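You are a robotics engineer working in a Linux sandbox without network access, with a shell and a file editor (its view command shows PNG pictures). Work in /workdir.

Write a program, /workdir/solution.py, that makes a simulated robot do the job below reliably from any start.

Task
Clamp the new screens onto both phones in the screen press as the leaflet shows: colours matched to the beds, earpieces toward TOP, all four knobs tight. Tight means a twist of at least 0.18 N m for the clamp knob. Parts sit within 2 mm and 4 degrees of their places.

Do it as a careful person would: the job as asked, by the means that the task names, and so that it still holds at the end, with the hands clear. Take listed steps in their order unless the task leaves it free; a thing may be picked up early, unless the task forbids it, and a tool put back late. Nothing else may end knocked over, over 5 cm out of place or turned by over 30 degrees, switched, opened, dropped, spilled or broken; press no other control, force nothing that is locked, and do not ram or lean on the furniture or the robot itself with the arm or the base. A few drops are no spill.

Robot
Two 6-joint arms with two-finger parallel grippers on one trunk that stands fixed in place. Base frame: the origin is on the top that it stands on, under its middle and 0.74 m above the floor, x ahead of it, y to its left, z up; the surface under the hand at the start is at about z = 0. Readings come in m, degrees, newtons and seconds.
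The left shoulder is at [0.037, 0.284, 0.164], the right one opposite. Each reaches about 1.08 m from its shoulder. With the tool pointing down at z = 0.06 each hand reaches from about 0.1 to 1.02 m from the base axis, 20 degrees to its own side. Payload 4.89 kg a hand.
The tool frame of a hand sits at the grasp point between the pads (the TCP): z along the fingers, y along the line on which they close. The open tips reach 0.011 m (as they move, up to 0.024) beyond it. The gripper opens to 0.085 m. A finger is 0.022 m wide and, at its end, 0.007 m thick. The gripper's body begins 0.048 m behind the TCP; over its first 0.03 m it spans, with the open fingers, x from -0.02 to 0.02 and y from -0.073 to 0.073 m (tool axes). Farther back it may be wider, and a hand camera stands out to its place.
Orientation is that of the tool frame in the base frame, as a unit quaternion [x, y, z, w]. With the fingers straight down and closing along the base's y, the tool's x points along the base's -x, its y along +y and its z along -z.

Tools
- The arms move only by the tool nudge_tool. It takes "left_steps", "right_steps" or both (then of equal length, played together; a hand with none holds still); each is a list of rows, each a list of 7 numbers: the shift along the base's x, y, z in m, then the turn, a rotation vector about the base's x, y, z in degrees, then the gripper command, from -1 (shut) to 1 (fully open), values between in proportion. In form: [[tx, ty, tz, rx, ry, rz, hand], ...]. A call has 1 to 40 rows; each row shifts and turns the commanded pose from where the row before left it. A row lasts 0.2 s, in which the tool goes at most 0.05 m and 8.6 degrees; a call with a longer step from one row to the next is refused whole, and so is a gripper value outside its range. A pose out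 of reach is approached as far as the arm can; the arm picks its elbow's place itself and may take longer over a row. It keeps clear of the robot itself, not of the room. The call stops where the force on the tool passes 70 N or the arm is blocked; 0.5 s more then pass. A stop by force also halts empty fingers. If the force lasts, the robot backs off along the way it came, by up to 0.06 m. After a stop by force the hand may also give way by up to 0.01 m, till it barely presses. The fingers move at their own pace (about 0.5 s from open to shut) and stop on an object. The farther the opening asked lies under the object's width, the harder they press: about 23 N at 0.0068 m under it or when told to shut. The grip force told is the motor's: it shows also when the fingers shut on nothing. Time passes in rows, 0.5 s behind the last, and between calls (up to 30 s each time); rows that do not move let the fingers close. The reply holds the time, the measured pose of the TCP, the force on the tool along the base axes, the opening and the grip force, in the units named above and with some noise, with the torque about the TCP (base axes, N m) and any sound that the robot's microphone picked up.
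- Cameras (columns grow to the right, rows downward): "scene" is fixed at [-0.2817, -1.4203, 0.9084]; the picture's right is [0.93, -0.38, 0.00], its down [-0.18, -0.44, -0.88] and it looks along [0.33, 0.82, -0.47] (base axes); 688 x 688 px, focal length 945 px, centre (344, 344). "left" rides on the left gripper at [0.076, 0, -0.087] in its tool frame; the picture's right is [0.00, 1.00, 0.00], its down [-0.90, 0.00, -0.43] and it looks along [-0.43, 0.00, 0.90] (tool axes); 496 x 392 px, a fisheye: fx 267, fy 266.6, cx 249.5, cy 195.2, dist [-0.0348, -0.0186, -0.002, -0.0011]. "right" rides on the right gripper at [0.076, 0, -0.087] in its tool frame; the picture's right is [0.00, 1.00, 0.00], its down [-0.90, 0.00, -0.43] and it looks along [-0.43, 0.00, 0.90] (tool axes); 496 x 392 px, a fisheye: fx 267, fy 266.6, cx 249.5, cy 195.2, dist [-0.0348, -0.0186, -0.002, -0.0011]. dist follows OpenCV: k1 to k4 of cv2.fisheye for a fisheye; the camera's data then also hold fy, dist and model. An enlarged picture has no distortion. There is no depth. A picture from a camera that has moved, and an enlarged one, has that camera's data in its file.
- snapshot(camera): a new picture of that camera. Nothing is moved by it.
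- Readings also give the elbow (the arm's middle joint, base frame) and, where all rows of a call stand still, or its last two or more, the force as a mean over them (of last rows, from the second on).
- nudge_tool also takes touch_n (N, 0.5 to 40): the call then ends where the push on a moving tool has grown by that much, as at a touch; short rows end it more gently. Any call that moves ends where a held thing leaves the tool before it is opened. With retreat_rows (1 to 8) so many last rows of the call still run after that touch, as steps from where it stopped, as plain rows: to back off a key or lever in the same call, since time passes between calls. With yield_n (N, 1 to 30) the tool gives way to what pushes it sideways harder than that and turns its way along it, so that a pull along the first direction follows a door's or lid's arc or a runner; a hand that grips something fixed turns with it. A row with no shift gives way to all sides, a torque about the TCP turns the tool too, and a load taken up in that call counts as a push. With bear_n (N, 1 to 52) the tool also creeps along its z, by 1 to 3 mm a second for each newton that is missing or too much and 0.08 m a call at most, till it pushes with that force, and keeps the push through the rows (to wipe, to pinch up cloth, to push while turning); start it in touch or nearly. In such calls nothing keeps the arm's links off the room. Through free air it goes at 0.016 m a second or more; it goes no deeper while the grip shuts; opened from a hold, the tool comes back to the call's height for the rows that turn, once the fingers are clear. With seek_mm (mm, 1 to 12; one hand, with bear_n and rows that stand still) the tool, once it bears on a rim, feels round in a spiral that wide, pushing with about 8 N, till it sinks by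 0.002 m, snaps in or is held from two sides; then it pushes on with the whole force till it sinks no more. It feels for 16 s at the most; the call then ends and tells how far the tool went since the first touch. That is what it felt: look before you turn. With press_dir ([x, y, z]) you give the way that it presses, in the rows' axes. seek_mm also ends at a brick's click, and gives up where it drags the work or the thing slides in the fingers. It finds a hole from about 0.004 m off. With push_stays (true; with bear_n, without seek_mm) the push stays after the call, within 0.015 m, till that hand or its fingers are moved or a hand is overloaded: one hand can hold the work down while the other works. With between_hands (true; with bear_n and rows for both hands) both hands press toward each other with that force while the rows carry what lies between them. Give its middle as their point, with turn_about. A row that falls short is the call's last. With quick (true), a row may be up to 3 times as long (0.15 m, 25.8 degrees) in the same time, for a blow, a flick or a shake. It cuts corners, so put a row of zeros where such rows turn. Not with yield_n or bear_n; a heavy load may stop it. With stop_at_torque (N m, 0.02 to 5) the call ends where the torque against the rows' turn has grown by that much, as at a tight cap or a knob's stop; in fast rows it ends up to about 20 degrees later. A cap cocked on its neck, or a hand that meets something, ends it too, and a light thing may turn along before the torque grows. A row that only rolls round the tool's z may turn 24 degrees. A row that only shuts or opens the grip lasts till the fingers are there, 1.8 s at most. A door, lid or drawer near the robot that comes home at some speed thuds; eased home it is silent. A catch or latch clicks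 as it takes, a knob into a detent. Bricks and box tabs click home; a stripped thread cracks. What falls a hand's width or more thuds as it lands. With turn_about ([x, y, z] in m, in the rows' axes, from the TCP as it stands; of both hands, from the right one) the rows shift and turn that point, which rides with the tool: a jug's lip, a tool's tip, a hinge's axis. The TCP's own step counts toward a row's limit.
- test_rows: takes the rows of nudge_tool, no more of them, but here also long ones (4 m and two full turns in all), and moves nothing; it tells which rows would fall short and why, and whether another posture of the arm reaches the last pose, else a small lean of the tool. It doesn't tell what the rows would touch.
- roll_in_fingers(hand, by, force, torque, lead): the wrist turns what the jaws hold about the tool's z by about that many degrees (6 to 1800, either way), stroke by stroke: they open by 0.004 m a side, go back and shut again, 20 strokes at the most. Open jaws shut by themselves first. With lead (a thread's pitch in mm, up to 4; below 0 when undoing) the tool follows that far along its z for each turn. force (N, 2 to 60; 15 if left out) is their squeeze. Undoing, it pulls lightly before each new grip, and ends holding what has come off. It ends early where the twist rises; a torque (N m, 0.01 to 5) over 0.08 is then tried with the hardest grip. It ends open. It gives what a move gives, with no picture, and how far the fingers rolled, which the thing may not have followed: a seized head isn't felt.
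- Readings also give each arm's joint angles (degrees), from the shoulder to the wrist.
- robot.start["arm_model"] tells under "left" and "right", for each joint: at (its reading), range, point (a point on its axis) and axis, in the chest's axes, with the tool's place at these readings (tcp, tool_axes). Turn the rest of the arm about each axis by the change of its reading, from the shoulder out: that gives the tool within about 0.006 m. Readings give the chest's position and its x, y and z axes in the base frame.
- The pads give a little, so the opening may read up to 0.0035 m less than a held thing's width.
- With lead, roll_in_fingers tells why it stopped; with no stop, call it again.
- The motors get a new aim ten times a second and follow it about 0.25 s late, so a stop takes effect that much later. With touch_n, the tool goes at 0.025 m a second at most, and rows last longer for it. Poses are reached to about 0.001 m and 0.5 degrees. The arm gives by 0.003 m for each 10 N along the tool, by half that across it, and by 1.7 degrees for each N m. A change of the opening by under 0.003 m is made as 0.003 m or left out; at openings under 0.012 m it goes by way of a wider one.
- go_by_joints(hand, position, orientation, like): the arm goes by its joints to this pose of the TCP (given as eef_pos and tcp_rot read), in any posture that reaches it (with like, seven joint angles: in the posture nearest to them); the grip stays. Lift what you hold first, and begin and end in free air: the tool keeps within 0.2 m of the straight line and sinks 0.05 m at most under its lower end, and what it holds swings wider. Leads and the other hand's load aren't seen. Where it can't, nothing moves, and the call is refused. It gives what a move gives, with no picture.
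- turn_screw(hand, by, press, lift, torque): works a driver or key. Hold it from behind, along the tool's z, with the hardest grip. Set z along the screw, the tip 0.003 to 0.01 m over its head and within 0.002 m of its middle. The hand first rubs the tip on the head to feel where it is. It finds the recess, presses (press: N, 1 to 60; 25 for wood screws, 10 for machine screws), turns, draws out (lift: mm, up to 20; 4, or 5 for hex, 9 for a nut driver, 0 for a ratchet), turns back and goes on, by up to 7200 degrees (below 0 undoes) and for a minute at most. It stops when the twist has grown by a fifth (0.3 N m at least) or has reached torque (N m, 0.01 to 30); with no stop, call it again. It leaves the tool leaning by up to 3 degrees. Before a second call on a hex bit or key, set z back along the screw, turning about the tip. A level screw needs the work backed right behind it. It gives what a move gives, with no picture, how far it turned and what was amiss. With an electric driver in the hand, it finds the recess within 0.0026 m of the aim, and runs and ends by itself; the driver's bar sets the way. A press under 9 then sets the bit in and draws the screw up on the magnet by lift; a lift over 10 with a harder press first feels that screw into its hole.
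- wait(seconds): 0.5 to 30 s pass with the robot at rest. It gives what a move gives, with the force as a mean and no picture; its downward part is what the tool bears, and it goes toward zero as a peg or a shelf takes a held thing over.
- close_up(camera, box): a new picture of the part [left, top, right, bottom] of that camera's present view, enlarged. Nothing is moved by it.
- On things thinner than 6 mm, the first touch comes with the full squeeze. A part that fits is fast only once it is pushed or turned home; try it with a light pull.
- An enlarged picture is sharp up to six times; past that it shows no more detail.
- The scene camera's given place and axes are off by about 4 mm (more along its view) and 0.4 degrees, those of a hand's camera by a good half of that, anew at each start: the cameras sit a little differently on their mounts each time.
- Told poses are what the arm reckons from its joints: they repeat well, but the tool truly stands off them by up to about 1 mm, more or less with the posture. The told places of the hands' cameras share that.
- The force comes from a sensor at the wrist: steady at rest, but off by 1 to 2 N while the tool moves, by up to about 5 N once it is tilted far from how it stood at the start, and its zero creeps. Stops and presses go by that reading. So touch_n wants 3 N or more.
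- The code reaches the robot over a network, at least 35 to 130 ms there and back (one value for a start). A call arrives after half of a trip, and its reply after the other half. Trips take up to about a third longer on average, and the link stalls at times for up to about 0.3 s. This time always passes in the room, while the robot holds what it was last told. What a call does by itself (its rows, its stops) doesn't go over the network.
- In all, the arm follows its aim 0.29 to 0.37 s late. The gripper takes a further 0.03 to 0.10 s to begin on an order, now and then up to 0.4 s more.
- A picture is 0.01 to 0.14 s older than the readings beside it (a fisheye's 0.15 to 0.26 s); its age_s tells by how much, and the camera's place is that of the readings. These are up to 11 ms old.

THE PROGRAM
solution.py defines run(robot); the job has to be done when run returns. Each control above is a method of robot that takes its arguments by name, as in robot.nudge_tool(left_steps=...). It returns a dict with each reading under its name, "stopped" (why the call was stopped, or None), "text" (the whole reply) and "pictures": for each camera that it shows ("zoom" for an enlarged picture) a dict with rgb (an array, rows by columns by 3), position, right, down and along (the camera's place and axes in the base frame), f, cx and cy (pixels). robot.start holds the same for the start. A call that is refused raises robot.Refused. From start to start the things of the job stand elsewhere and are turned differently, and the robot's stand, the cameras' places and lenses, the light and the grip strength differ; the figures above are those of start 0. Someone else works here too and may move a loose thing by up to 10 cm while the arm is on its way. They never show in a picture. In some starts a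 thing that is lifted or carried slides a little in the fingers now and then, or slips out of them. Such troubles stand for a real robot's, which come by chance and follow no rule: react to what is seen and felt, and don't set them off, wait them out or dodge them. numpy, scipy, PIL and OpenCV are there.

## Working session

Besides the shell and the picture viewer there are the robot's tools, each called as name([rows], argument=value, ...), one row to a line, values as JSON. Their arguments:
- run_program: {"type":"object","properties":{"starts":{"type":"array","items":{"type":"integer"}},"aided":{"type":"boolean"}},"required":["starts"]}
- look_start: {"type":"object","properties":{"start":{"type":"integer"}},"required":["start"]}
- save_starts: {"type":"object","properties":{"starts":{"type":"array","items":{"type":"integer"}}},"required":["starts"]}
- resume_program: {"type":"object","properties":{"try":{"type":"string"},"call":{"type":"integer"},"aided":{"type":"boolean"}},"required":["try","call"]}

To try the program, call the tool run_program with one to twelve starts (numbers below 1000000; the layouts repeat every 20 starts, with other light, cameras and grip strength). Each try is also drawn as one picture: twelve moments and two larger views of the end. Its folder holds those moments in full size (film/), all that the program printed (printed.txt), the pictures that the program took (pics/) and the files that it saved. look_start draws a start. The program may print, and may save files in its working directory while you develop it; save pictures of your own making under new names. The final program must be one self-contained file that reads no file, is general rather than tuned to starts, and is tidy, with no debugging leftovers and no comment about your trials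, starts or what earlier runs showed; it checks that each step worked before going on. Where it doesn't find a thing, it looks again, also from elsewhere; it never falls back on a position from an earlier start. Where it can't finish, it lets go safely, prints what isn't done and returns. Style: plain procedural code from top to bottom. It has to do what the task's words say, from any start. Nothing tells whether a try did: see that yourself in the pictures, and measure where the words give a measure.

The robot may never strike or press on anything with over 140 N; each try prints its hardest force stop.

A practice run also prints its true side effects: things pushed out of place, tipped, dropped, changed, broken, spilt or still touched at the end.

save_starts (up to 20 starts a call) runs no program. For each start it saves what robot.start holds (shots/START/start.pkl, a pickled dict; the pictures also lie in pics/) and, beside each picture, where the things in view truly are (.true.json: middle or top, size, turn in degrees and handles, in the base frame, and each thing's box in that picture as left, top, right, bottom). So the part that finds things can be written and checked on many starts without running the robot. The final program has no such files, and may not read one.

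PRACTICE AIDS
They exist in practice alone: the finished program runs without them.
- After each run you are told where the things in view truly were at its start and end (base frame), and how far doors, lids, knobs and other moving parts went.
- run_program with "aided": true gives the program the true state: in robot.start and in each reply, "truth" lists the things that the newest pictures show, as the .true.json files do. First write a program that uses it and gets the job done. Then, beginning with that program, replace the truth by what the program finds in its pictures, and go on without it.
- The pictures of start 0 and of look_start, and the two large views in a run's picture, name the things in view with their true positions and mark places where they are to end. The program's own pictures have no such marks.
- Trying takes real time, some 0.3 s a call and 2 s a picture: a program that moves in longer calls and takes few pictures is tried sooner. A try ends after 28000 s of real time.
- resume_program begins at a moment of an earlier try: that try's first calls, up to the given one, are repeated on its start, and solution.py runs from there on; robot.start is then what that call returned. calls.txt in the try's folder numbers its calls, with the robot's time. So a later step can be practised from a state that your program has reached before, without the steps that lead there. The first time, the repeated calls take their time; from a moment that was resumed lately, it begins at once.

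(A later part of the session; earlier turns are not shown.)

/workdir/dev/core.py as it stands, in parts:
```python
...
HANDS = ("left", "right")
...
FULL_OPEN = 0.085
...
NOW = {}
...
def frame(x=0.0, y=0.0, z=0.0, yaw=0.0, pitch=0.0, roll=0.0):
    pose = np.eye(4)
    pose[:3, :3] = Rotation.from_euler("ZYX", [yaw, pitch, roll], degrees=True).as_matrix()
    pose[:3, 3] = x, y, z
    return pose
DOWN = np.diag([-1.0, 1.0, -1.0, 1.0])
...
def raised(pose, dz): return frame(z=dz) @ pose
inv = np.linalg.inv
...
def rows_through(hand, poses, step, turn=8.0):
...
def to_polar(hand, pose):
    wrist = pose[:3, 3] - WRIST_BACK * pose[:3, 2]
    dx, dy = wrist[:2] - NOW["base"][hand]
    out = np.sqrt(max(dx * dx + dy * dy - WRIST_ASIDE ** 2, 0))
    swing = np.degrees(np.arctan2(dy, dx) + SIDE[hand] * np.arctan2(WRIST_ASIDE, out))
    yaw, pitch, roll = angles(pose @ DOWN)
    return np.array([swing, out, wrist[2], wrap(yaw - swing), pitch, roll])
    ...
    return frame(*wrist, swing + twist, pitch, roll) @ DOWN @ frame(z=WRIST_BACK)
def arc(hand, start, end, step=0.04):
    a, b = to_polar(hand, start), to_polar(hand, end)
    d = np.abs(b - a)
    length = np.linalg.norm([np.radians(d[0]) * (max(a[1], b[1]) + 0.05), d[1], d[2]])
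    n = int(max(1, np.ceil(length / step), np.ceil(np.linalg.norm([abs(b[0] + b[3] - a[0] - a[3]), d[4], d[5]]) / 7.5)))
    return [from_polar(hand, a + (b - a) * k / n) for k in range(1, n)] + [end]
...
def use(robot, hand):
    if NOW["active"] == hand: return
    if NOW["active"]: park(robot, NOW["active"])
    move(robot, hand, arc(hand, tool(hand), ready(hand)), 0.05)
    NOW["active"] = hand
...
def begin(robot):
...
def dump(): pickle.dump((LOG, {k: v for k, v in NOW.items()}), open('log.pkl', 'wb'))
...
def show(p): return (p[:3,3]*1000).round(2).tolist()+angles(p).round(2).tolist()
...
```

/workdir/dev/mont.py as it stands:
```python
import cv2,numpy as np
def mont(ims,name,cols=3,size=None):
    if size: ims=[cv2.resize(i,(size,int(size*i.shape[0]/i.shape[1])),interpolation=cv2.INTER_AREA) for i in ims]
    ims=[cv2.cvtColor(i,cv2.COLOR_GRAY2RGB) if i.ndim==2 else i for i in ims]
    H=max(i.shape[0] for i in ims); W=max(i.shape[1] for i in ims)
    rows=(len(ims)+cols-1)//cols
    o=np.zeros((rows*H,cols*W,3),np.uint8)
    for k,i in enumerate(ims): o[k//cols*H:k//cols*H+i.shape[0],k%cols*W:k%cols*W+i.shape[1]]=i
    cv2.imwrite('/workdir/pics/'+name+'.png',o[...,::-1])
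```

```bash
cd /workdir; cat $(ls -d runs/* | tail -1)/printed.txt | grep -v -E '^(left|right|chest)_? ?'
```

```text
calib [ 0.7  -0.86  2.24  0.12  0.05  0.07 -0.   -0.26  0.17 -0.22] [(0.05, 260), (0.05, 260), (0.1, 260), (0.11, 260), (0.09, 260), (0.05, 260), (0.11, 260)]
calib [-1.42 -0.27  1.53  0.17  0.19 -0.45 -0.05 -2.   -0.22  0.43] [(0.05, 260), (0.1, 259), (0.1, 260), (0.05, 260), (0.05, 260), (0.05, 260), (0.15, 260)]
STOPPED stopped in row 20 (right hand): the force on the tool changed by as much as was asked; the commanded pose now lies on the row's line, as far along as the tool got
0.085 0.0852 z 0.011 model 0.011010819548872751 [-0.7, 0.4, 0.7]
STOPPED stopped in row 15 (right hand): the force on the tool changed by as much as was asked; the commanded pose now lies on the row's line, as far along as the tool got
0.066 0.066 z 0.0174 model 0.017714085661710968 [-0.2, -0.1, 0.8]
STOPPED stopped in row 13 (right hand): the force on the tool changed by as much as was asked; the commanded pose now lies on the row's line, as far along as the tool got
0.057 0.0571 z 0.0195 model 0.01999112411531117 [0.2, 0.4, 0.7]
STOPPED stopped in row 10 (right hand): the force on the tool changed by as much as was asked; the commanded pose now lies on the row's line, as far along as the tool got
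0.04 0.0401 z 0.0226 model 0.02304766330493367 [-0.3, -0.1, 0.8]
STOPPED stopped in row 9 (right hand): the force on the tool changed by as much as was asked; the commanded pose now lies on the row's line, as far along as the tool got
0.028 0.0283 z 0.0236 model 0.024341325242917742 [0.5, 0.3, 0.6]
STOPPED stopped in row 8 (right hand): the force on the tool changed by as much as was asked; the commanded pose now lies on the row's line, as far along as the tool got
0.016 0.0163 z 0.0241 model 0.024978629443878565 [-0.7, -0.5, 0.1]
clock: 133.2
stopped in row 8 (right hand): the force on the tool changed by as much as was asked; the commanded pose now lies on the row's line, as far along as the tool got
part [210.41, 281.32, 18.6, 7.87, 0.01, -0.0] 1.0
grip 0.0571 22.0 [-0.6, -0.2, 0.7]
lift 0.0571 21.6 [-0.2, 0.2, -1.6]
held [14.0, 0.0, 10.99, 180.0, 0.0, 180.0] -> [14.61, -2.03, 12.79, 179.87, 3.04, -179.93] 0.9923076923076923
held2 [14.64, -1.86, 12.93, 179.89, 3.13, 179.98] 0.9846153846153847
err (array([-0.42,  0.16, -0.39]), array([-0.24, -0.39, -0.09]))
STOPPED stopped in row 13 (right hand): the force on the tool changed by as much as was asked; the commanded pose now lies on the row's line, as far along as the tool got
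down (array([ 0.08,  0.26, -0.09]), array([ 0.1 , -0.16, -0.1 ])) [-0.2, -0.3, 0.5] [0.06, -0.01, 0.02]
placed [0.05, 0.48, -0.09, 0.02, 0.07, -0.02] 1.0
part [275.17, -47.33, 10.38, 6.75, -0.37, -0.0] 1.0
grip 0.0569 21.5 [-1.0, -0.4, 6.8]
lift 0.0569 21.0 [-0.2, 0.1, -1.2]
held [14.0, 0.0, 10.99, 180.0, 0.0, 180.0] -> [13.59, -0.65, 14.73, 178.97, 3.4, -178.96] 0.8769230769230769
held2 [13.63, -0.91, 14.64, 178.96, 3.58, -179.06] 0.8923076923076924
err (array([0.18, 0.7 , 0.07]), array([-0.27, -0.24,  0.19]))
STOPPED stopped in row 10 (right hand): the force on the tool changed by as much as was asked; the commanded pose now lies on the row's line, as far along as the tool got
down (array([0.58, 1.3 , 8.77]), array([-0.26, -0.12,  0.3 ])) [-0.5, 0.9, -1.2] [0.07, -0.04, 0.02]
placed [-0.21, 0.02, 0.35, 0.11, 1.01, 0.31] 0.8923076923076924
part [198.7, 368.89, 12.94, 7.86, -0.02, 0.0] 1.0
grip 0.0 16.1 [0.1, 0.0, 0.9]
lift 0.0 16.4 [-0.3, -0.2, -0.5]
held [14.0, -0.0, 15.99, -0.0, 0.0, 180.0] -> [13.86, 0.42, 30.46, 0.18, 0.26, -179.76] 0.38461538461538464
held2 [15.65, 0.75, 42.19, -0.04, -12.78, -179.65] 0.2846153846153846
err (array([-0.4 ,  0.1 , -0.35]), array([0.16, 0.04, 0.16]))
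down (array([-0.2 , -0.1 , -2.45]), array([0.16, 0.04, 0.16])) [-0.2, -0.1, 0.6] [0.02, -0.03, 0.01]
placed [0.13, 0.55, -3.0, 0.01, -0.08, -0.24] 1.0
part [282.02, -136.35, 13.23, 6.75, 0.01, 0.0] 0.9769230769230769
grip 0.0571 22.1 [-0.6, -0.9, 0.9]
lift 0.0571 21.5 [0.2, 0.1, -0.7]
held [14.0, 0.0, 15.99, 180.0, 0.0, 180.0] -> [13.99, -2.17, 14.91, -179.79, 0.03, 177.51] 0.9538461538461539
held2 [13.75, -1.85, 15.35, -179.86, 0.12, 177.37] 0.9384615384615385
err (array([-0.47,  0.02,  0.13]), array([-0.11, -0.24, -0.01]))
STOPPED stopped in row 9 (right hand): the force on the tool changed by as much as was asked; the commanded pose now lies on the row's line, as far along as the tool got
down (array([-0.17, -0.18, -0.57]), array([-0.11, -0.24, -0.01])) [0.0, -0.3, -0.4] [0.03, -0.05, 0.0]
placed [-0.36, -0.24, -0.7, 0.08, 0.02, 0.24] 0.9230769230769231
part [364.75, 301.44, 14.61, 7.89, 0.0, 0.0] 1.0
grip 0.0571 22.3 [-0.7, -0.4, 0.7]
lift 0.0571 21.8 [-0.2, -0.2, -1.1]
held [14.0, 0.0, 14.99, 180.0, 0.0, 180.0] -> [12.52, -2.0, 15.31, 179.31, 0.56, 178.62] 1.0
held2 [12.16, -1.83, 15.17, 179.29, 0.49, 178.59] 0.9846153846153847
err (array([-0.3 , -0.1 ,  0.32]), array([0.43, 0.18, 0.04]))
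STOPPED stopped in row 6 (right hand): the force on the tool changed by as much as was asked; the commanded pose now lies on the row's line, as far along as the tool got
down (array([ 0.  , -0.2 ,  4.02]), array([0.43, 0.18, 0.04])) [0.1, -0.2, -1.1] [0.01, -0.08, -0.01]
placed [0.19, -0.47, -3.4, -0.05, -0.0, -0.06] 0.9923076923076923
part [427.1, -31.9, 14.7, 6.78, 0.01, 0.0] 1.0
grip 0.0571 21.8 [-0.3, -0.2, 0.2]
STOPPED stopped in row 6 (right hand): the held thing left the tool; the commanded pose is now the measured one
lift 0.0084 3.1 [0.1, -0.6, -0.7]
held [14.0, 0.0, 14.99, 180.0, 0.0, 180.0] -> [12.69, 0.37, 8.36, 178.02, -8.62, -179.65] 0.2923076923076923
held2 [12.19, 1.18, 4.07, 179.47, -12.93, 179.99] 0.4153846153846154
err (array([0.44, 1.01, 2.83]), array([ 0.34, -0.17,  0.02]))
STOPPED stopped in row 3 (right hand): the force on the tool changed by as much as was asked; the commanded pose now lies on the row's line, as far along as the tool got
down (array([-0.16,  0.11, 14.83]), array([ 0.68, -0.39,  0.06])) [0.3, 1.1, 3.0] [0.0, 0.01, -0.02]
placed [0.54, -0.58, -3.8, -0.37, -3.18, -0.66] 0.7076923076923077
part [353.6, 390.58, 16.6, 7.2, 0.01, 0.0] 1.0
grip 0.0569 21.6 [0.1, -0.2, 1.4]
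lift 0.0569 21.1 [0.5, -0.5, -0.5]
held [14.0, 0.0, 12.99, 180.0, 0.0, 180.0] -> [13.62, -0.28, 12.26, -179.86, -0.16, -179.83] 0.9923076923076923
held2 [13.48, -0.15, 12.01, -179.83, -0.22, -179.88] 1.0
err (array([-0.62,  0.  , -0.13]), array([-0.11, -0.24,  0.28]))
down (array([-0.52, -0.2 , -2.93]), array([-0.11, -0.24,  0.28])) [-0.3, 0.1, 0.4] [0.04, -0.05, 0.02]
placed [-0.6, -0.85, -0.19, 0.25, -0.13, 10.11] 0.8384615384615385
part [436.94, -119.5, 16.58, 6.79, -0.02, -0.0] 1.0
grip 0.0571 22.0 [0.2, 0.0, 0.0]
lift 0.0571 22.0 [-0.2, -0.1, -1.9]
held [14.0, 0.0, 12.99, 180.0, 0.0, 180.0] -> [15.24, 3.91, 21.99, -179.78, 11.9, -179.19] 0.5846153846153846
held2 [15.12, 2.87, 21.09, -179.73, 10.91, -179.15] 0.49230769230769234
err (array([-0.16, -0.11, -0.66]), array([-0.37,  0.69,  0.33]))
STOPPED stopped in row 4 (right hand): the force on the tool changed by as much as was asked; the commanded pose now lies on the row's line, as far along as the tool got
down (array([-0.56,  0.29,  4.34]), array([-0.38,  0.46,  0.21])) [0.5, -0.4, -1.4] [0.02, 0.06, -0.03]
placed [-0.51, 0.1, -4.71, 0.59, -0.16, 0.01] 1.0
```

```bash
cd /workdir/dev; python3 -c "
import pickle
from mont import *
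L,N=pickle.load(open('../runs/007_start1/log.pkl','rb'))
L=L[14:]
mont([L[4*i+j]['rgb'] for i in (0,1,2,3) for j in range(4)],'a',cols=4,size=400)
mont([L[4*i+j]['rgb'] for i in (4,5,6,7) for j in range(4)],'b',cols=4,size=400)
"

```

```text
(no output)
```

View /workdir/pics/a.png

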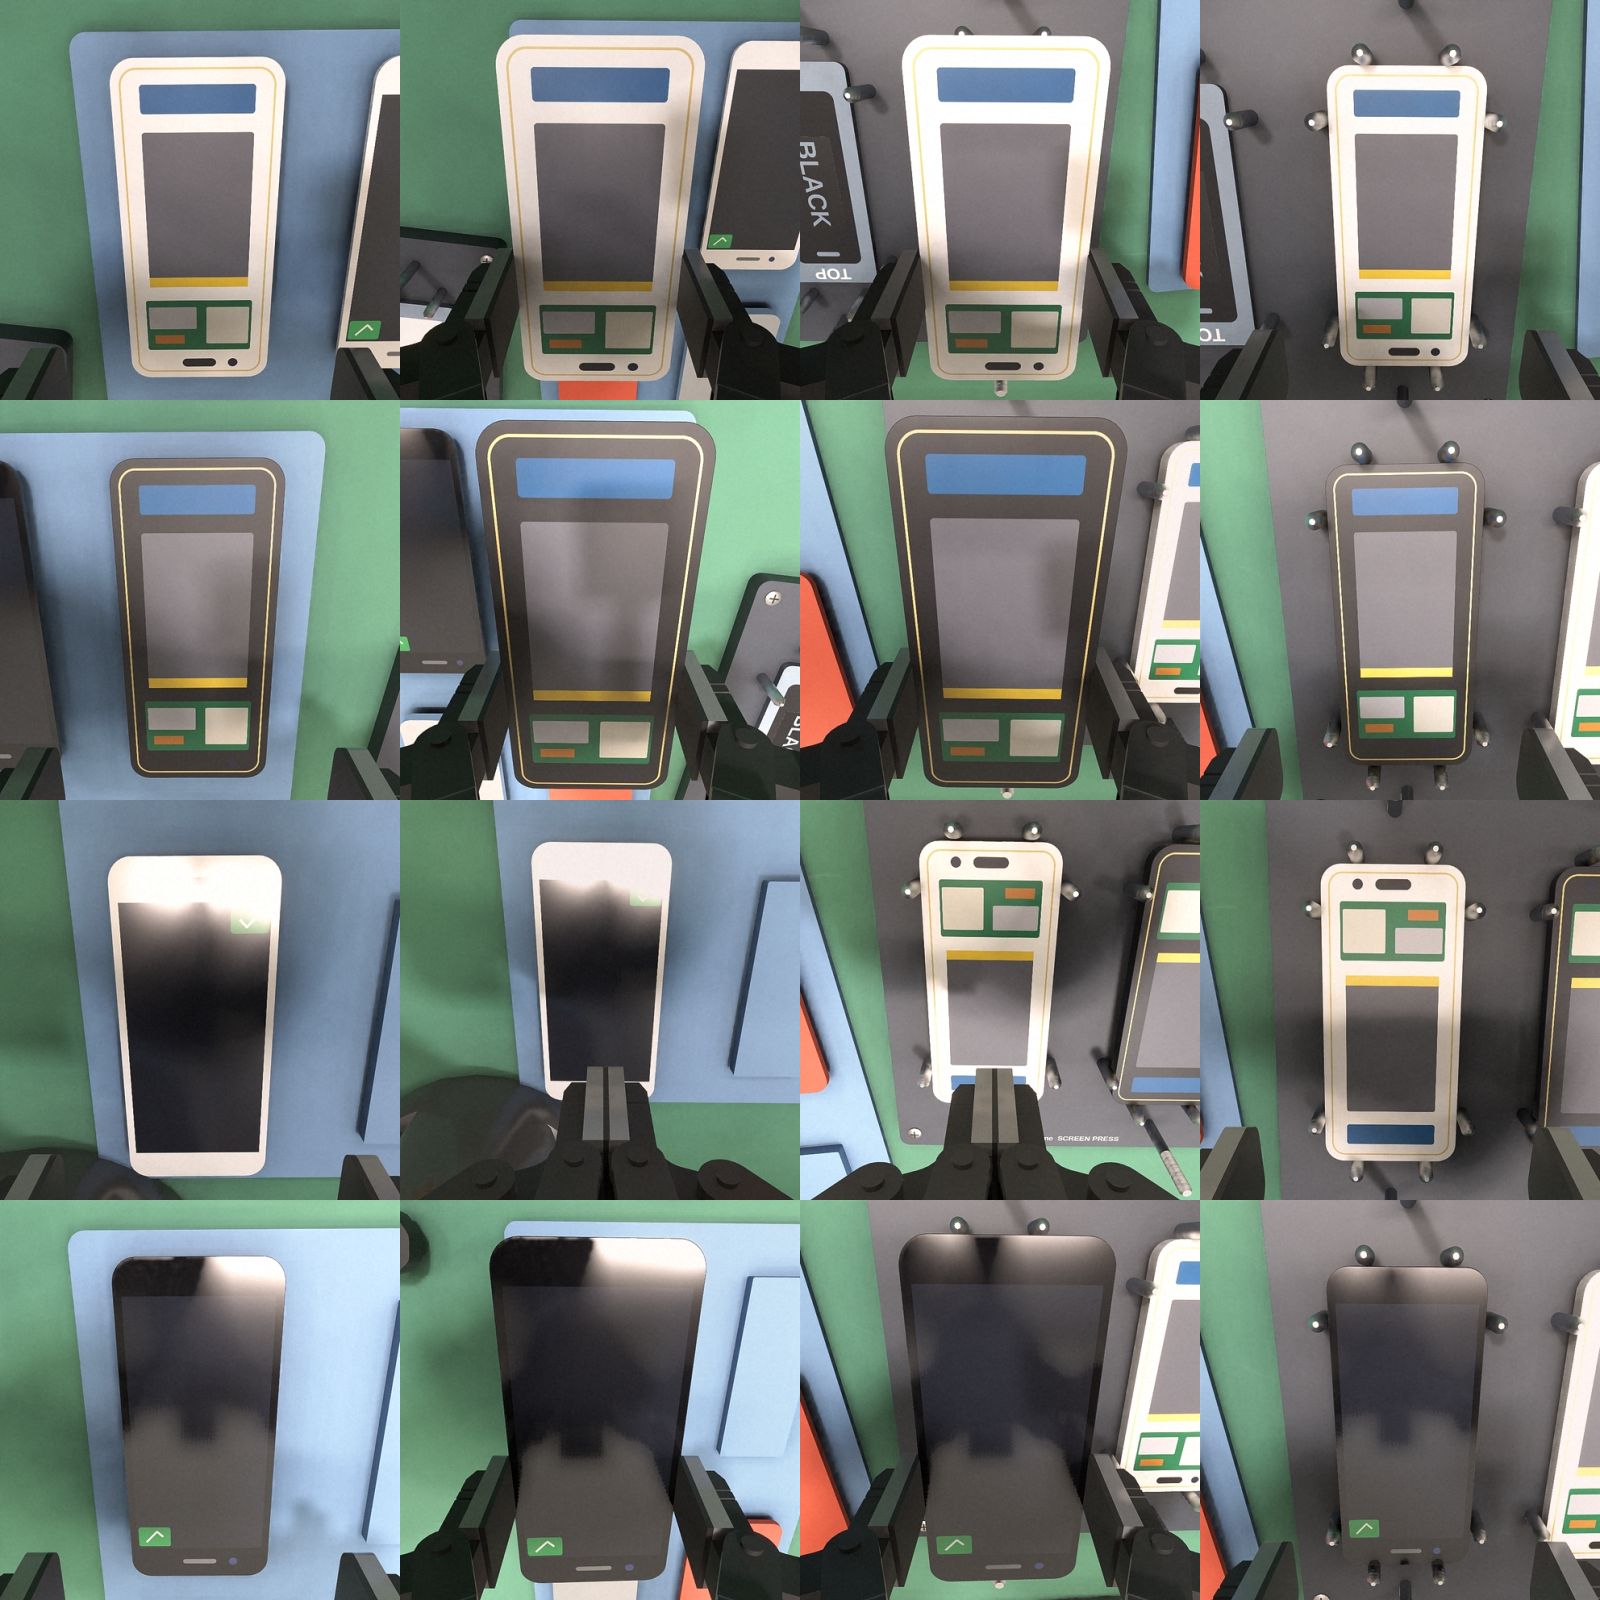

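View /workdir/pics/b.png

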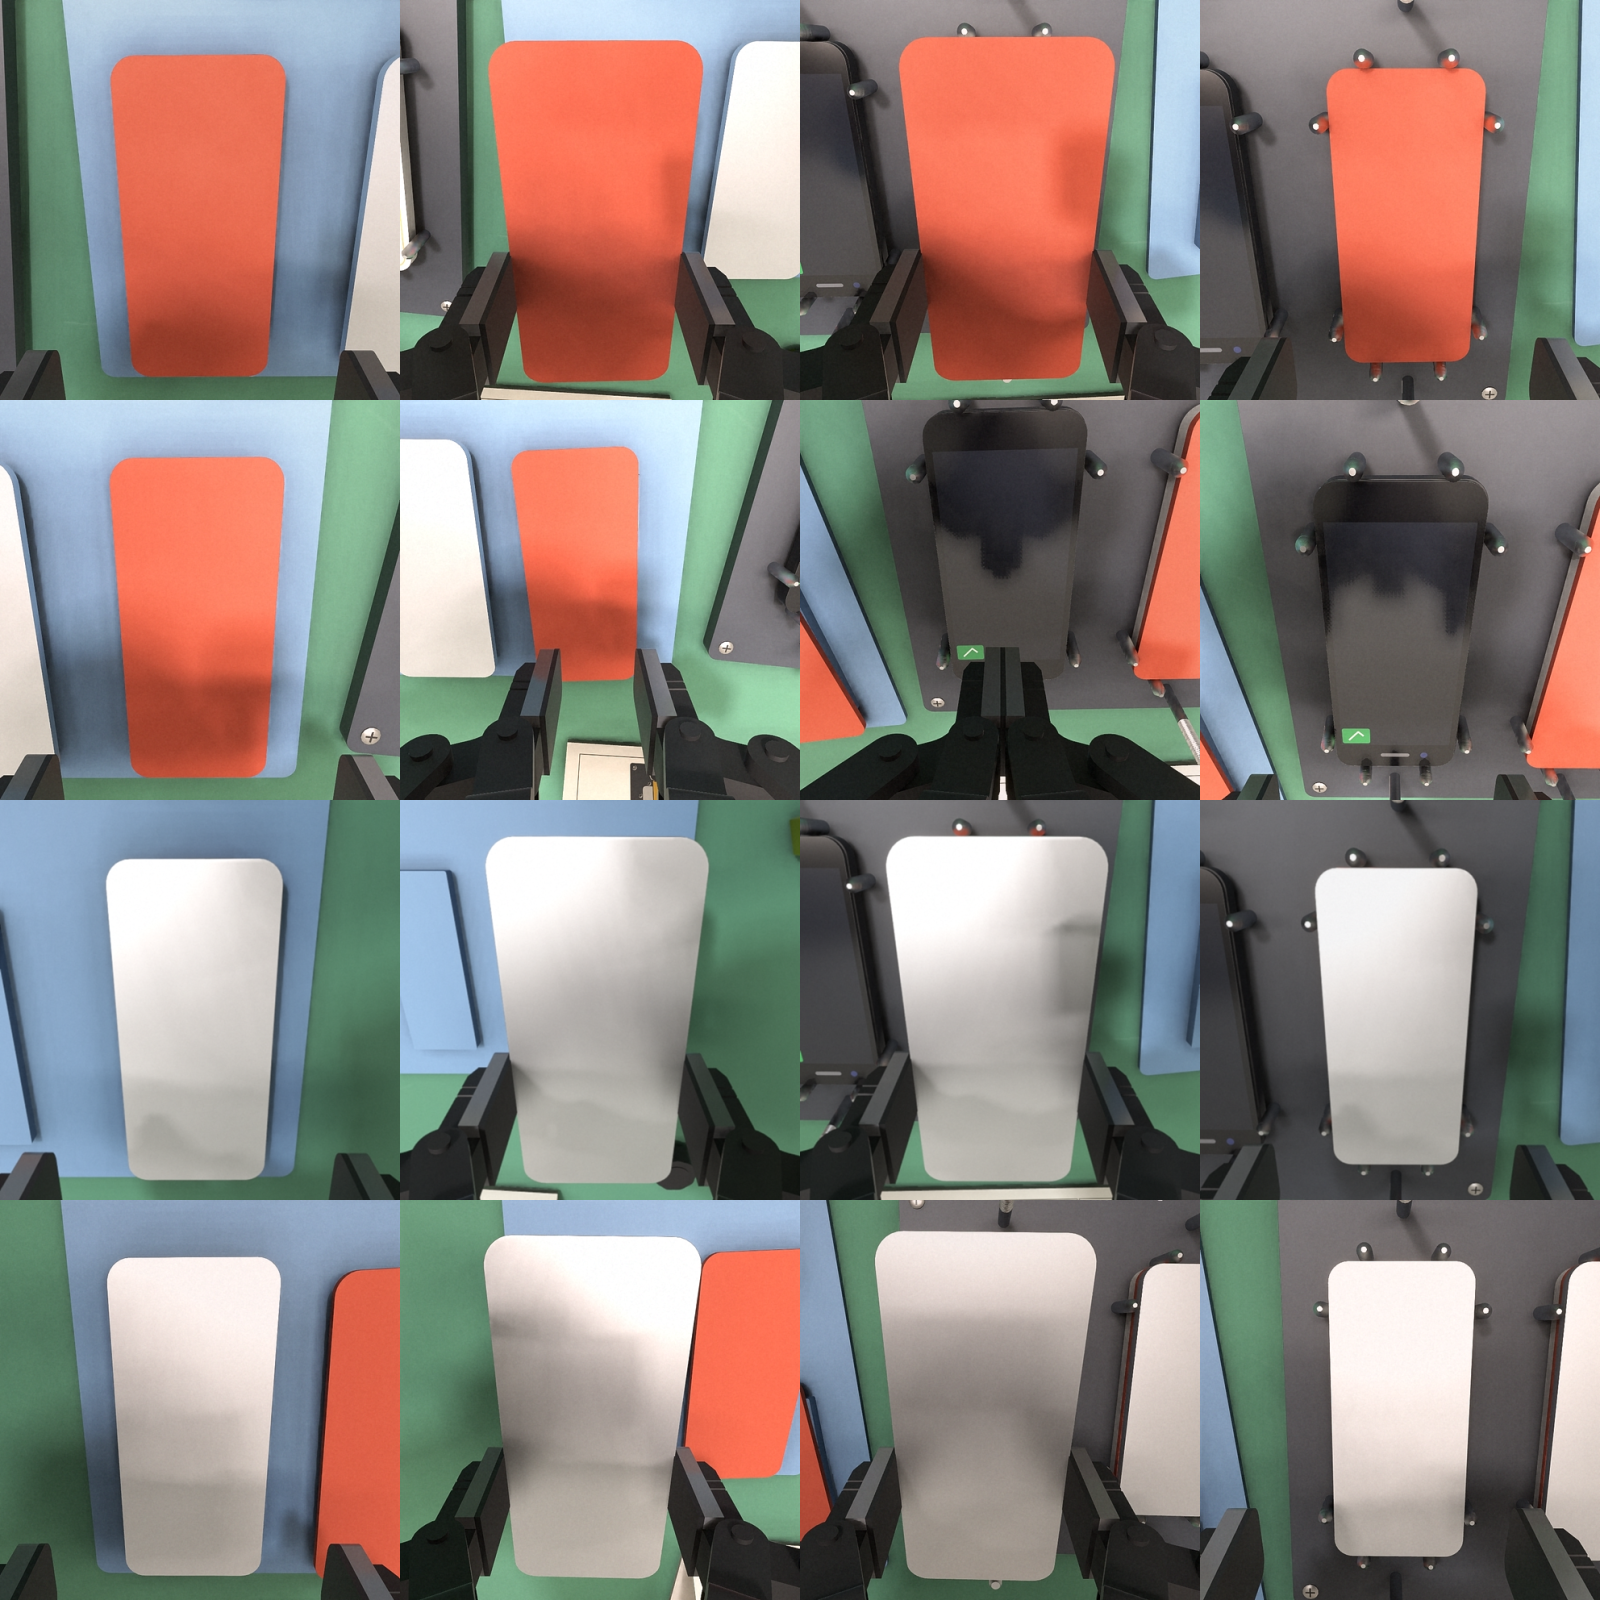

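```bash
cd /workdir; sed -n 68,110p runs/007_start1/calls.txt | tr '\n' ';'; cd dev; python3 -c "
import pickle
from core import *
L,N=pickle.load(open('../runs/007_start1/log.pkl','rb'))
for v in L[14:]: print(v['tag'],v['hand'],show(v['tool']@DOWN),v['clock'], show(inv(v['tool'])@v['told'])[:3])
"
```

```text
68 155.4 s nudge_tool;69 156.7 s nudge_tool;70 158.1 s nudge_tool;71 159.5 s nudge_tool;72 160.9 s nudge_tool;73 164.4 s nudge_tool;74 166.0 s nudge_tool;75 168.0 s nudge_tool;76 168.1 s close_up;77 169.5 s nudge_tool;78 172.7 s nudge_tool;79 172.8 s close_up;80 174.2 s nudge_tool;81 175.8 s nudge_tool;82 177.3 s nudge_tool;83 179.3 s nudge_tool;84 179.4 s close_up;85 182.6 s nudge_tool;86 182.7 s close_up;87 184.5 s nudge_tool;88 185.9 s nudge_tool;89 187.3 s nudge_tool;90 188.7 s nudge_tool;91 190.1 s nudge_tool;92 192.6 s nudge_tool;93 194.2 s nudge_tool;94 196.1 s nudge_tool;95 196.2 s close_up;96 197.8 s nudge_tool;97 204.6 s nudge_tool;98 204.7 s close_up;99 206.1 s nudge_tool;100 207.5 s nudge_tool;101 209.3 s nudge_tool;102 211.0 s nudge_tool;103 211.1 s close_up;104 215.4 s nudge_tool;105 215.5 s close_up;106 217.5 s nudge_tool;107 218.9 s nudge_tool;108 220.3 s nudge_tool;109 221.7 s nudge_tool;110 223.0 s nudge_tool;hover right [222.4, 284.9, 100.3, 6.88, -0.24, 0.1] 143.1 [75.03, -1.93, -87.21]
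held right [223.9, 283.5, 99.9, 7.8, -0.22, -0.13] 149.9 [74.92, -2.11, -87.48]
held2 right [383.6, 181.7, 85.9, 0.22, 2.75, -0.22] 153.4 [75.08, -1.86, -87.19]
placed right [383.8, 180.5, 105.5, 0.23, 2.98, 0.12] 168.0 [74.85, -1.93, -87.33]
hover right [284.6, -46.0, 100.0, 5.85, -0.1, -0.23] 172.7 [74.88, -1.82, -87.23]
held right [288.5, -46.3, 91.0, 6.77, -0.46, -0.03] 179.3 [74.82, -1.65, -87.0]
held2 right [383.5, 87.4, 87.5, -0.49, 3.32, -1.16] 182.6 [74.88, -1.56, -87.2]
placed right [383.8, 86.9, 108.0, -0.94, 3.78, -0.72] 196.1 [74.7, -1.82, -87.05]
hover right [184.0, 367.0, 100.4, -173.0, 0.1, 0.24] 204.6 [76.43, 1.96, -87.06]
held right [184.7, 367.0, 98.4, -171.98, 0.11, 0.12] 211.0 [76.12, 2.21, -87.35]
held2 right [354.8, 179.7, 107.8, -179.31, -0.34, 0.11] 215.4 [76.36, 1.99, -87.06]
placed right [344.2, 179.9, 134.4, -179.4, 12.74, 0.18] 229.3 [76.5, 1.75, -87.17]
hover right [294.3, -133.3, 100.1, 5.84, 0.0, 0.0] 237.2 [75.08, -1.86, -87.3]
held right [295.7, -134.6, 99.0, 6.88, 0.12, -0.11] 244.1 [75.07, -2.21, -87.34]
held2 right [382.6, 89.0, 92.1, 0.57, -0.13, 2.63] 248.2 [74.67, -1.76, -87.04]
placed right [382.5, 88.1, 113.1, 0.58, 0.33, 2.52] 262.0 [74.97, -2.02, -86.94]
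hover right [377.3, 305.3, 100.0, 7.0, 0.24, -0.1] 266.7 [75.25, -2.05, -87.49]
held right [378.1, 303.2, 100.1, 7.8, 0.56, 0.27] 273.4 [75.25, -1.92, -86.98]
held2 right [380.7, 180.4, 96.3, -0.22, 1.03, 1.26] 276.4 [74.77, -1.86, -87.23]
placed right [380.8, 181.0, 116.1, -0.22, 0.46, 1.26] 289.4 [74.69, -2.37, -87.18]
hover right [439.7, -28.0, 101.1, 5.85, -0.1, -0.35] 294.1 [75.19, -1.97, -87.12]
held right [440.6, -29.5, 100.5, 6.77, -0.21, -0.36] 300.4 [75.1, -2.17, -87.06]
held2 right [380.9, 86.1, 90.5, -1.39, -8.49, 0.1] 303.6 [75.04, -1.85, -87.13]
placed right [379.1, 84.5, 106.5, 0.04, -12.63, -0.35] 316.2 [74.72, -1.77, -86.83]
hover left [365.2, 392.7, 99.3, 7.0, -0.21, -0.24] 330.5 [74.7, -0.13, -86.88]
held left [367.2, 392.5, 99.1, 7.22, -0.21, -0.24] 337.1 [74.87, -0.31, -86.98]
held2 left [382.6, 181.3, 98.6, 0.23, -0.11, -0.34] 341.3 [74.63, 0.08, -87.15]
placed left [382.6, 180.9, 118.4, 0.23, -0.46, -0.23] 354.9 [74.9, 0.15, -87.1]
hover right [449.4, -117.2, 98.3, 5.96, 0.6, -0.54] 367.5 [75.36, -2.11, -87.3]
held right [450.3, -119.0, 98.1, 6.88, 0.26, -0.44] 374.4 [75.2, -2.12, -86.95]
held2 right [388.5, 82.0, 103.6, 0.78, 12.3, -1.3] 378.3 [74.92, -1.83, -87.33]
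placed right [388.6, 83.7, 124.4, 0.37, 10.91, -1.0] 387.0 [75.29, -1.76, -87.31]
```

```bash
cd /workdir; cat dev/core.py > solution.py; cat >> solution.py <<'EOF'
def run(robot):
    r=robot.start
    print(r['text'])
    print({k:v for k,v in r.items() if k not in ('pictures','truth','text','arm_model')})
    print(robot.test_rows(right_steps=[[0,0,-0.01,0,0,0,0.65]]*2)['text'])
EOF
```

```text
(no output)
```

resume_program(try="runs/007_start1", call=100, aided=true)

```text
start 1: the program ran to its end; ended at 208 s after 1 calls; force stops 0; side effects: none; picture: runs/008_start1/film.png
truly, at the start (base frame, m): white phone body middle [0.209, 0.283, 0.015], turned -83.0 degrees; white phone screen middle [0.198, 0.37, 0.012], turned -83.0 degrees; rubber pad middle [0.364, 0.303, 0.013], turned -83.0 degrees; pressure plate middle [0.352, 0.391, 0.014], turned -83.0 degrees; clamp bar middle [0.236, 0.556, 0.005], turned -152.0 degrees; black phone body middle [0.271, -0.047, 0.015], turned -84.0 degrees; black phone screen middle [0.281, -0.135, 0.012], turned -84.0 degrees; rubber pad middle [0.426, -0.03, 0.013], turned -84.0 degrees; pressure plate middle [0.436, -0.117, 0.014], turned -84.0 degrees; clamp bar middle [0.539, -0.34, 0.005], turned -46.0 degrees; clamp knob middle [0.32, 0.578, 0.01], turned -170.0 degrees; clamp knob middle [0.486, 0.459, 0.01], turned -92.0 degrees; clamp knob middle [0.23, -0.235, 0.01], turned -95.0 degrees; clamp knob middle [0.402, -0.372, 0.01], turned 55.0 degrees; press leaflet middle [0.639, 0.177, 0.133], turned -88.0 degrees; ribbed screen rest middle [0.281, 0.337, 0.006], turned -83.0 degrees
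truly, at the end (base frame, m): white phone body middle [0.368, 0.181, 0.02], turned -90.0 degrees; white phone screen middle [0.198, 0.37, 0.012], turned -83.0 degrees; rubber pad middle [0.364, 0.303, 0.013], turned -83.0 degrees; pressure plate middle [0.352, 0.391, 0.014], turned -83.0 degrees; clamp bar middle [0.236, 0.556, 0.005], turned -152.0 degrees; black phone body middle [0.368, 0.089, 0.02], turned -90.0 degrees; black phone screen middle [0.281, -0.135, 0.012], turned -84.0 degrees; rubber pad middle [0.426, -0.03, 0.013], turned -84.0 degrees; pressure plate middle [0.436, -0.117, 0.014], turned -84.0 degrees; clamp bar middle [0.539, -0.34, 0.005], turned -46.0 degrees; clamp knob middle [0.32, 0.578, 0.01], turned -170.0 degrees; clamp knob middle [0.486, 0.459, 0.01], turned -92.0 degrees; clamp knob middle [0.23, -0.235, 0.01], turned -95.0 degrees; clamp knob middle [0.402, -0.372, 0.01], turned 55.0 degrees; ribbed screen rest middle [0.281, 0.337, 0.006], turned -83.0 degrees
clock: 207.5
left_eef_pos: [0.0787, 0.1196, 0.697]
left_tcp_rot: [0.499, 0.866, -0.001, 0.0]
left_ft_force: [0.4, -0.2, 0.3]
left_ft_torque: [0.06, 0.04, -0.03]
left_grip_width: 0.0852
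left_grip_force: 0.1
left_joint angles: [59.9, -1.0, 0.0, 27.8, 26.9, 89.9, 0.0]
left_elbow: [0.0501, 0.4231, 0.5889]
right_eef_pos: [0.1846, 0.3654, 0.0408]
right_tcp_rot: [0.998, 0.065, 0.001, 0.002]
right_ft_force: [0.2, 0.2, 0.9]
right_ft_torque: [-0.03, 0.02, 0.0]
right_grip_width: 0.0701
right_grip_force: 0.0
right_joint angles: [71.3, 49.8, 0.0, 63.6, 113.2, 90.2, -116.2]
right_elbow: [0.1569, -0.1099, 0.438]
right hand out of reach, approached as far as the arm can: row 3 (row 3: the arm would meet the robot's body; short by 0.003 m and 0.0 degrees)
right joints allow a turn about the tool's z of: [0.0, 0.0]
chest position: [-0.0, 0.0001, 0.164]
chest axes: [[1.0, 0.0, 0.0], [0.0, 1.0, 0.0], [0.0, 0.0, 1.0]]
{'stopped': None, 'clock': 207.5, 'left_eef_pos': [0.0787, 0.1196, 0.697], 'left_tcp_rot': [0.499, 0.866, -0.001, 0.0], 'left_ft_force': [0.4, -0.2, 0.3], 'left_ft_torque': [0.06, 0.04, -0.03], 'left_grip_width': 0.0852, 'left_grip_force': 0.1, 'left_joint angles': [59.9, -1.0, 0.0, 27.8, 26.9, 89.9, 0.0], 'left_elbow': [0.0501, 0.4231, 0.5889], 'right_eef_pos': [0.1846, 0.3654, 0.0408], 'right_tcp_rot': [0.998, 0.065, 0.001, 0.002], 'right_ft_force': [0.2, 0.2, 0.9], 'right_ft_torque': [-0.03, 0.02, 0.0], 'right_grip_width': 0.0701, 'right_grip_force': 0.0, 'right_joint angles': [71.3, 49.8, 0.0, 63.6, 113.2, 90.2, -116.2], 'right_elbow': [0.1569, -0.1099, 0.438], 'right hand out of reach, approached as far as the arm can': "row 3 (row 3: the arm would meet the robot's body; short by 0.003 m and 0.0 degrees)", "right joints allow a turn about the tool's z of": [0.0, 0.0], 'chest position': [-0.0, 0.0001, 0.164], 'chest axes': [[1.0, 0.0, 0.0], [0.0, 1.0, 0.0], [0.0, 0.0, 1.0]]}
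right hand would fall short: row 1, 2 (row 1: the arm would meet the robot's body; short by 0.01 m and 0.0 degrees; no clear posture reaches the last pose from here; it does with the tool turned by [15.0, 2.0, 0.0] degrees about the base axes)
```

```bash
cd /workdir; python3 - <<'EOF'
import json,numpy as np,pickle
out=[];ALL={}
for i in range(20):
    T={}
    for c in ['scene','left','right']:
        for t in json.load(open('shots/%d/pics/000_%s.true.json'%(i,c)))['things']:
            T[(t['name'],tuple(t['centre']))]=t
    ALL[i]=list(T.values())
    for t in T.values():
        if t['name'] in('press leaflet','ribbed screen rest','red phone'): continue
        x,y,_=t['centre']; r=min(np.hypot(x-.06,y-.42),np.hypot(x-.06,y+.42))
        if r<0.27: out.append((i,t['name'],x,y,t['yaw']+90,round(float(r),3)))
pickle.dump(ALL,open('dev/layouts.pkl','wb'))
print(len(out))
s=open('dev/core.py').read()
s=s.replace("def arc(hand, start, end, step=0.04):","def arc(hand, start, end, step=0.04, turn=7.5):").replace("d[4], d[5]]) / 7.5","d[4], d[5]]) / turn")
open('dev/core.py','w').write(s)
open('solution.py','w').write(s+'\nTH='+repr(out)+'''
def run(robot):
    begin(robot)
    res={}; n=0
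    for h in HANDS:
        use(robot,h)
        for k,(i,name,x,y,yaw,r) in enumerate(TH):
            if 'knob' in name:
                w=0.044; C=[(abs(t)+abs(tw)/100,frame(x,y,0.008,0),None,tw,0,t) for t in (0,12,-12,24,-24,36,48) for tw in (0,45,-45,90,-90,135,-135,165,-165)]; reach=0.022
            elif 'bar' in name:
                w=0.034; C=[(abs(t)+abs(o)*400+f/1000,frame(x,y,0.003,yaw),f,None,o,t) for t in (0,12,-12,24,-24,36,48) for o in (0,0.025,-0.025,0.05,-0.05) for f in (0,180)]; reach=0.024
            else:
                w=0.067; C=[(abs(t)+abs(o-0.014)*200+f/1000,frame(x,y,0.010,yaw),f,None,o,t) for t in (0,15,-15,30) for o in (0.014,0,-0.014,0.025,-0.025) for f in (0,180)]; reach=0.0195
            NOW['grip'][h]=2*w/FULL_OPEN-1
            C.sort(key=lambda c:c[0]); why=''
            for cost,P,f,tw,o,t in C:
                if f is None: f=to_polar(h,P@DOWN)[0]+tw
                g=P@frame(yaw=f)@frame(o,0,0.011*abs(np.sin(np.radians(t))))@frame(pitch=t)@frame(z=reach)@DOWN
                pol=to_polar(h,g)
                if not(0.1<pol[1]<0.92) or abs(pol[3])>172: continue
                rows=rows_through(h,arc(h,NOW['aim'][h],raised(g,0.1),0.1,25)+[g],0.2,40)
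                txt=robot.test_rows(**{h+'_steps':rows})['text']; n+=1
                if 'every row' in txt:
                    res[k,h]=(round(pol[3]),o,t,round(pol[1],2)); break
    for k,t in enumerate(TH): print(t,'L',res.get((k,'left')),'R',res.get((k,'right')))
    print(n)
''')
EOF
```

```text
76
```

run_program(starts=[1], aided=true)

```text
start 1: the program ran to its end; ended at 130 s after 932 calls; force stops 0; side effects: none; picture: runs/009_start1/film.png
truly, at the start (base frame, m): white phone body middle [0.209, 0.283, 0.015], turned -83.0 degrees; white phone screen middle [0.198, 0.37, 0.012], turned -83.0 degrees; rubber pad middle [0.364, 0.303, 0.013], turned -83.0 degrees; pressure plate middle [0.352, 0.391, 0.014], turned -83.0 degrees; clamp bar middle [0.236, 0.556, 0.005], turned -152.0 degrees; black phone body middle [0.271, -0.047, 0.015], turned -84.0 degrees; black phone screen middle [0.281, -0.135, 0.012], turned -84.0 degrees; rubber pad middle [0.426, -0.03, 0.013], turned -84.0 degrees; pressure plate middle [0.436, -0.117, 0.014], turned -84.0 degrees; clamp bar middle [0.539, -0.34, 0.005], turned -46.0 degrees; clamp knob middle [0.32, 0.578, 0.01], turned -170.0 degrees; clamp knob middle [0.486, 0.459, 0.01], turned -92.0 degrees; clamp knob middle [0.23, -0.235, 0.01], turned -95.0 degrees; clamp knob middle [0.402, -0.372, 0.01], turned 55.0 degrees; press leaflet middle [0.639, 0.177, 0.133], turned -88.0 degrees; ribbed screen rest middle [0.281, 0.337, 0.006], turned -83.0 degrees
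truly, at the end (base frame, m): white phone body middle [0.209, 0.283, 0.015], turned -83.0 degrees; white phone screen middle [0.198, 0.37, 0.012], turned -83.0 degrees; rubber pad middle [0.364, 0.303, 0.013], turned -83.0 degrees; pressure plate middle [0.352, 0.391, 0.014], turned -83.0 degrees; clamp bar middle [0.236, 0.556, 0.005], turned -152.0 degrees; black phone body middle [0.271, -0.047, 0.015], turned -84.0 degrees; black phone screen middle [0.281, -0.135, 0.012], turned -84.0 degrees; rubber pad middle [0.426, -0.03, 0.013], turned -84.0 degrees; pressure plate middle [0.436, -0.117, 0.014], turned -84.0 degrees; clamp bar middle [0.539, -0.34, 0.005], turned -46.0 degrees; clamp knob middle [0.32, 0.578, 0.01], turned -170.0 degrees; clamp knob middle [0.486, 0.459, 0.01], turned -92.0 degrees; clamp knob middle [0.23, -0.235, 0.01], turned -95.0 degrees; clamp knob middle [0.402, -0.372, 0.01], turned 55.0 degrees; ribbed screen rest middle [0.354, -0.082, 0.006], turned -84.0 degrees
13, 'white phone body', 0.292, 0.321, -2.0, 0.252) L (-10, 0.014, 0, np.float64(0.23)) R (-64, 0.014, 0, np.float64(0.77))
(13, 'white phone screen', 0.295, 0.409, -2.0, 0.235) L (-32, 0.014, 0, np.float64(0.21)) R (-66, 0.014, 0, np.float64(0.85))
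(13, 'clamp knob', 0.175, 0.469, 248.0, 0.125) L (-29, 0, 36, np.float64(0.25)) R None
(14, 'white phone body', 0.233, 0.292, -2.0, 0.215) L (-3, 0.014, 15, np.float64(0.25)) R (-67, 0.014, 0, np.float64(0.72))
(14, 'white phone screen', 0.236, 0.38, -2.0, 0.18) L (-23, 0.014, 15, np.float64(0.22)) R (-69, 0.014, 0, np.float64(0.81))
(14, 'clamp bar', 0.312, -0.326, 128.0, 0.269) L (-170, 0, 0, np.float64(0.78)) R (137, 0, 0, np.float64(0.23))
(15, 'white phone body', 0.235, 0.304, 7.0, 0.21) L (1, 0.014, 15, np.float64(0.24)) R (-58, 0.014, 0, np.float64(0.74))
(15, 'white phone screen', 0.225, 0.392, 7.0, 0.167) L (-22, 0.014, 15, np.float64(0.21)) R (-61, 0.014, 0, np.float64(0.82))
(16, 'white phone body', 0.265, 0.327, -13.0, 0.225) L (-22, 0.025, 0, np.float64(0.21)) R (-77, 0.014, 0, np.float64(0.76))
(16, 'white phone screen', 0.286, 0.412, -13.0, 0.226) L (-42, 0.025, 0, np.float64(0.21)) R (-78, 0.014, 0, np.float64(0.85))
(16, 'clamp knob', 0.194, -0.338, -43.0, 0.157) L (-45, 0, 0, np.float64(0.76)) R (23, 0, 24, np.float64(0.23))
(17, 'white phone body', 0.217, 0.303, 6.0, 0.196) L (0, 0.014, 15, np.float64(0.22)) R (-60, 0.014, 0, np.float64(0.73))
(17, 'white phone screen', 0.207, 0.391, 6.0, 0.15) L (155, -0.014, -15, np.float64(0.19)) R (115, 0.014, 0, np.float64(0.81))
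(17, 'clamp bar', 0.281, -0.318, -40.0, 0.243) L (23, 0, 0, np.float64(0.76)) R (-28, 0.025, 0, np.float64(0.22))
(18, 'white phone body', 0.216, 0.274, -5.0, 0.214) L (0, 0.014, 15, np.float64(0.25)) R (-70, 0.014, 0, np.float64(0.7))
(18, 'white phone screen', 0.223, 0.361, -5.0, 0.173) L (-22, 0.014, 15, np.float64(0.21)) R (-73, 0.014, 0, np.float64(0.79))
(18, 'clamp knob', 0.235, -0.304, 29.0, 0.21) L (0, 0, 0, np.float64(0.73)) R (0, 0, 12, np.float64(0.22))
(19, 'black phone body', 0.226, -0.283, 13.0, 0.215) L (78, 0.014, 0, np.float64(0.71)) R (8, 0.014, 15, np.float64(0.26))
(19, 'black phone screen', 0.246, -0.369, 13.0, 0.193) L (79, 0.014, 0, np.float64(0.8)) R (28, 0.014, 15, np.float64(0.24))
(19, 'clamp knob', 0.136, 0.309, -34.0, 0.135) L (-30, 0, 36, np.float64(0.26)) R (48, 0, -12, np.float64(0.68))
(19, 'clamp knob', 0.307, -0.528, 61.0, 0.27) L (0, 0, -24, np.float64(0.86)) R (0, 0, 0, np.float64(0.23))
927
```

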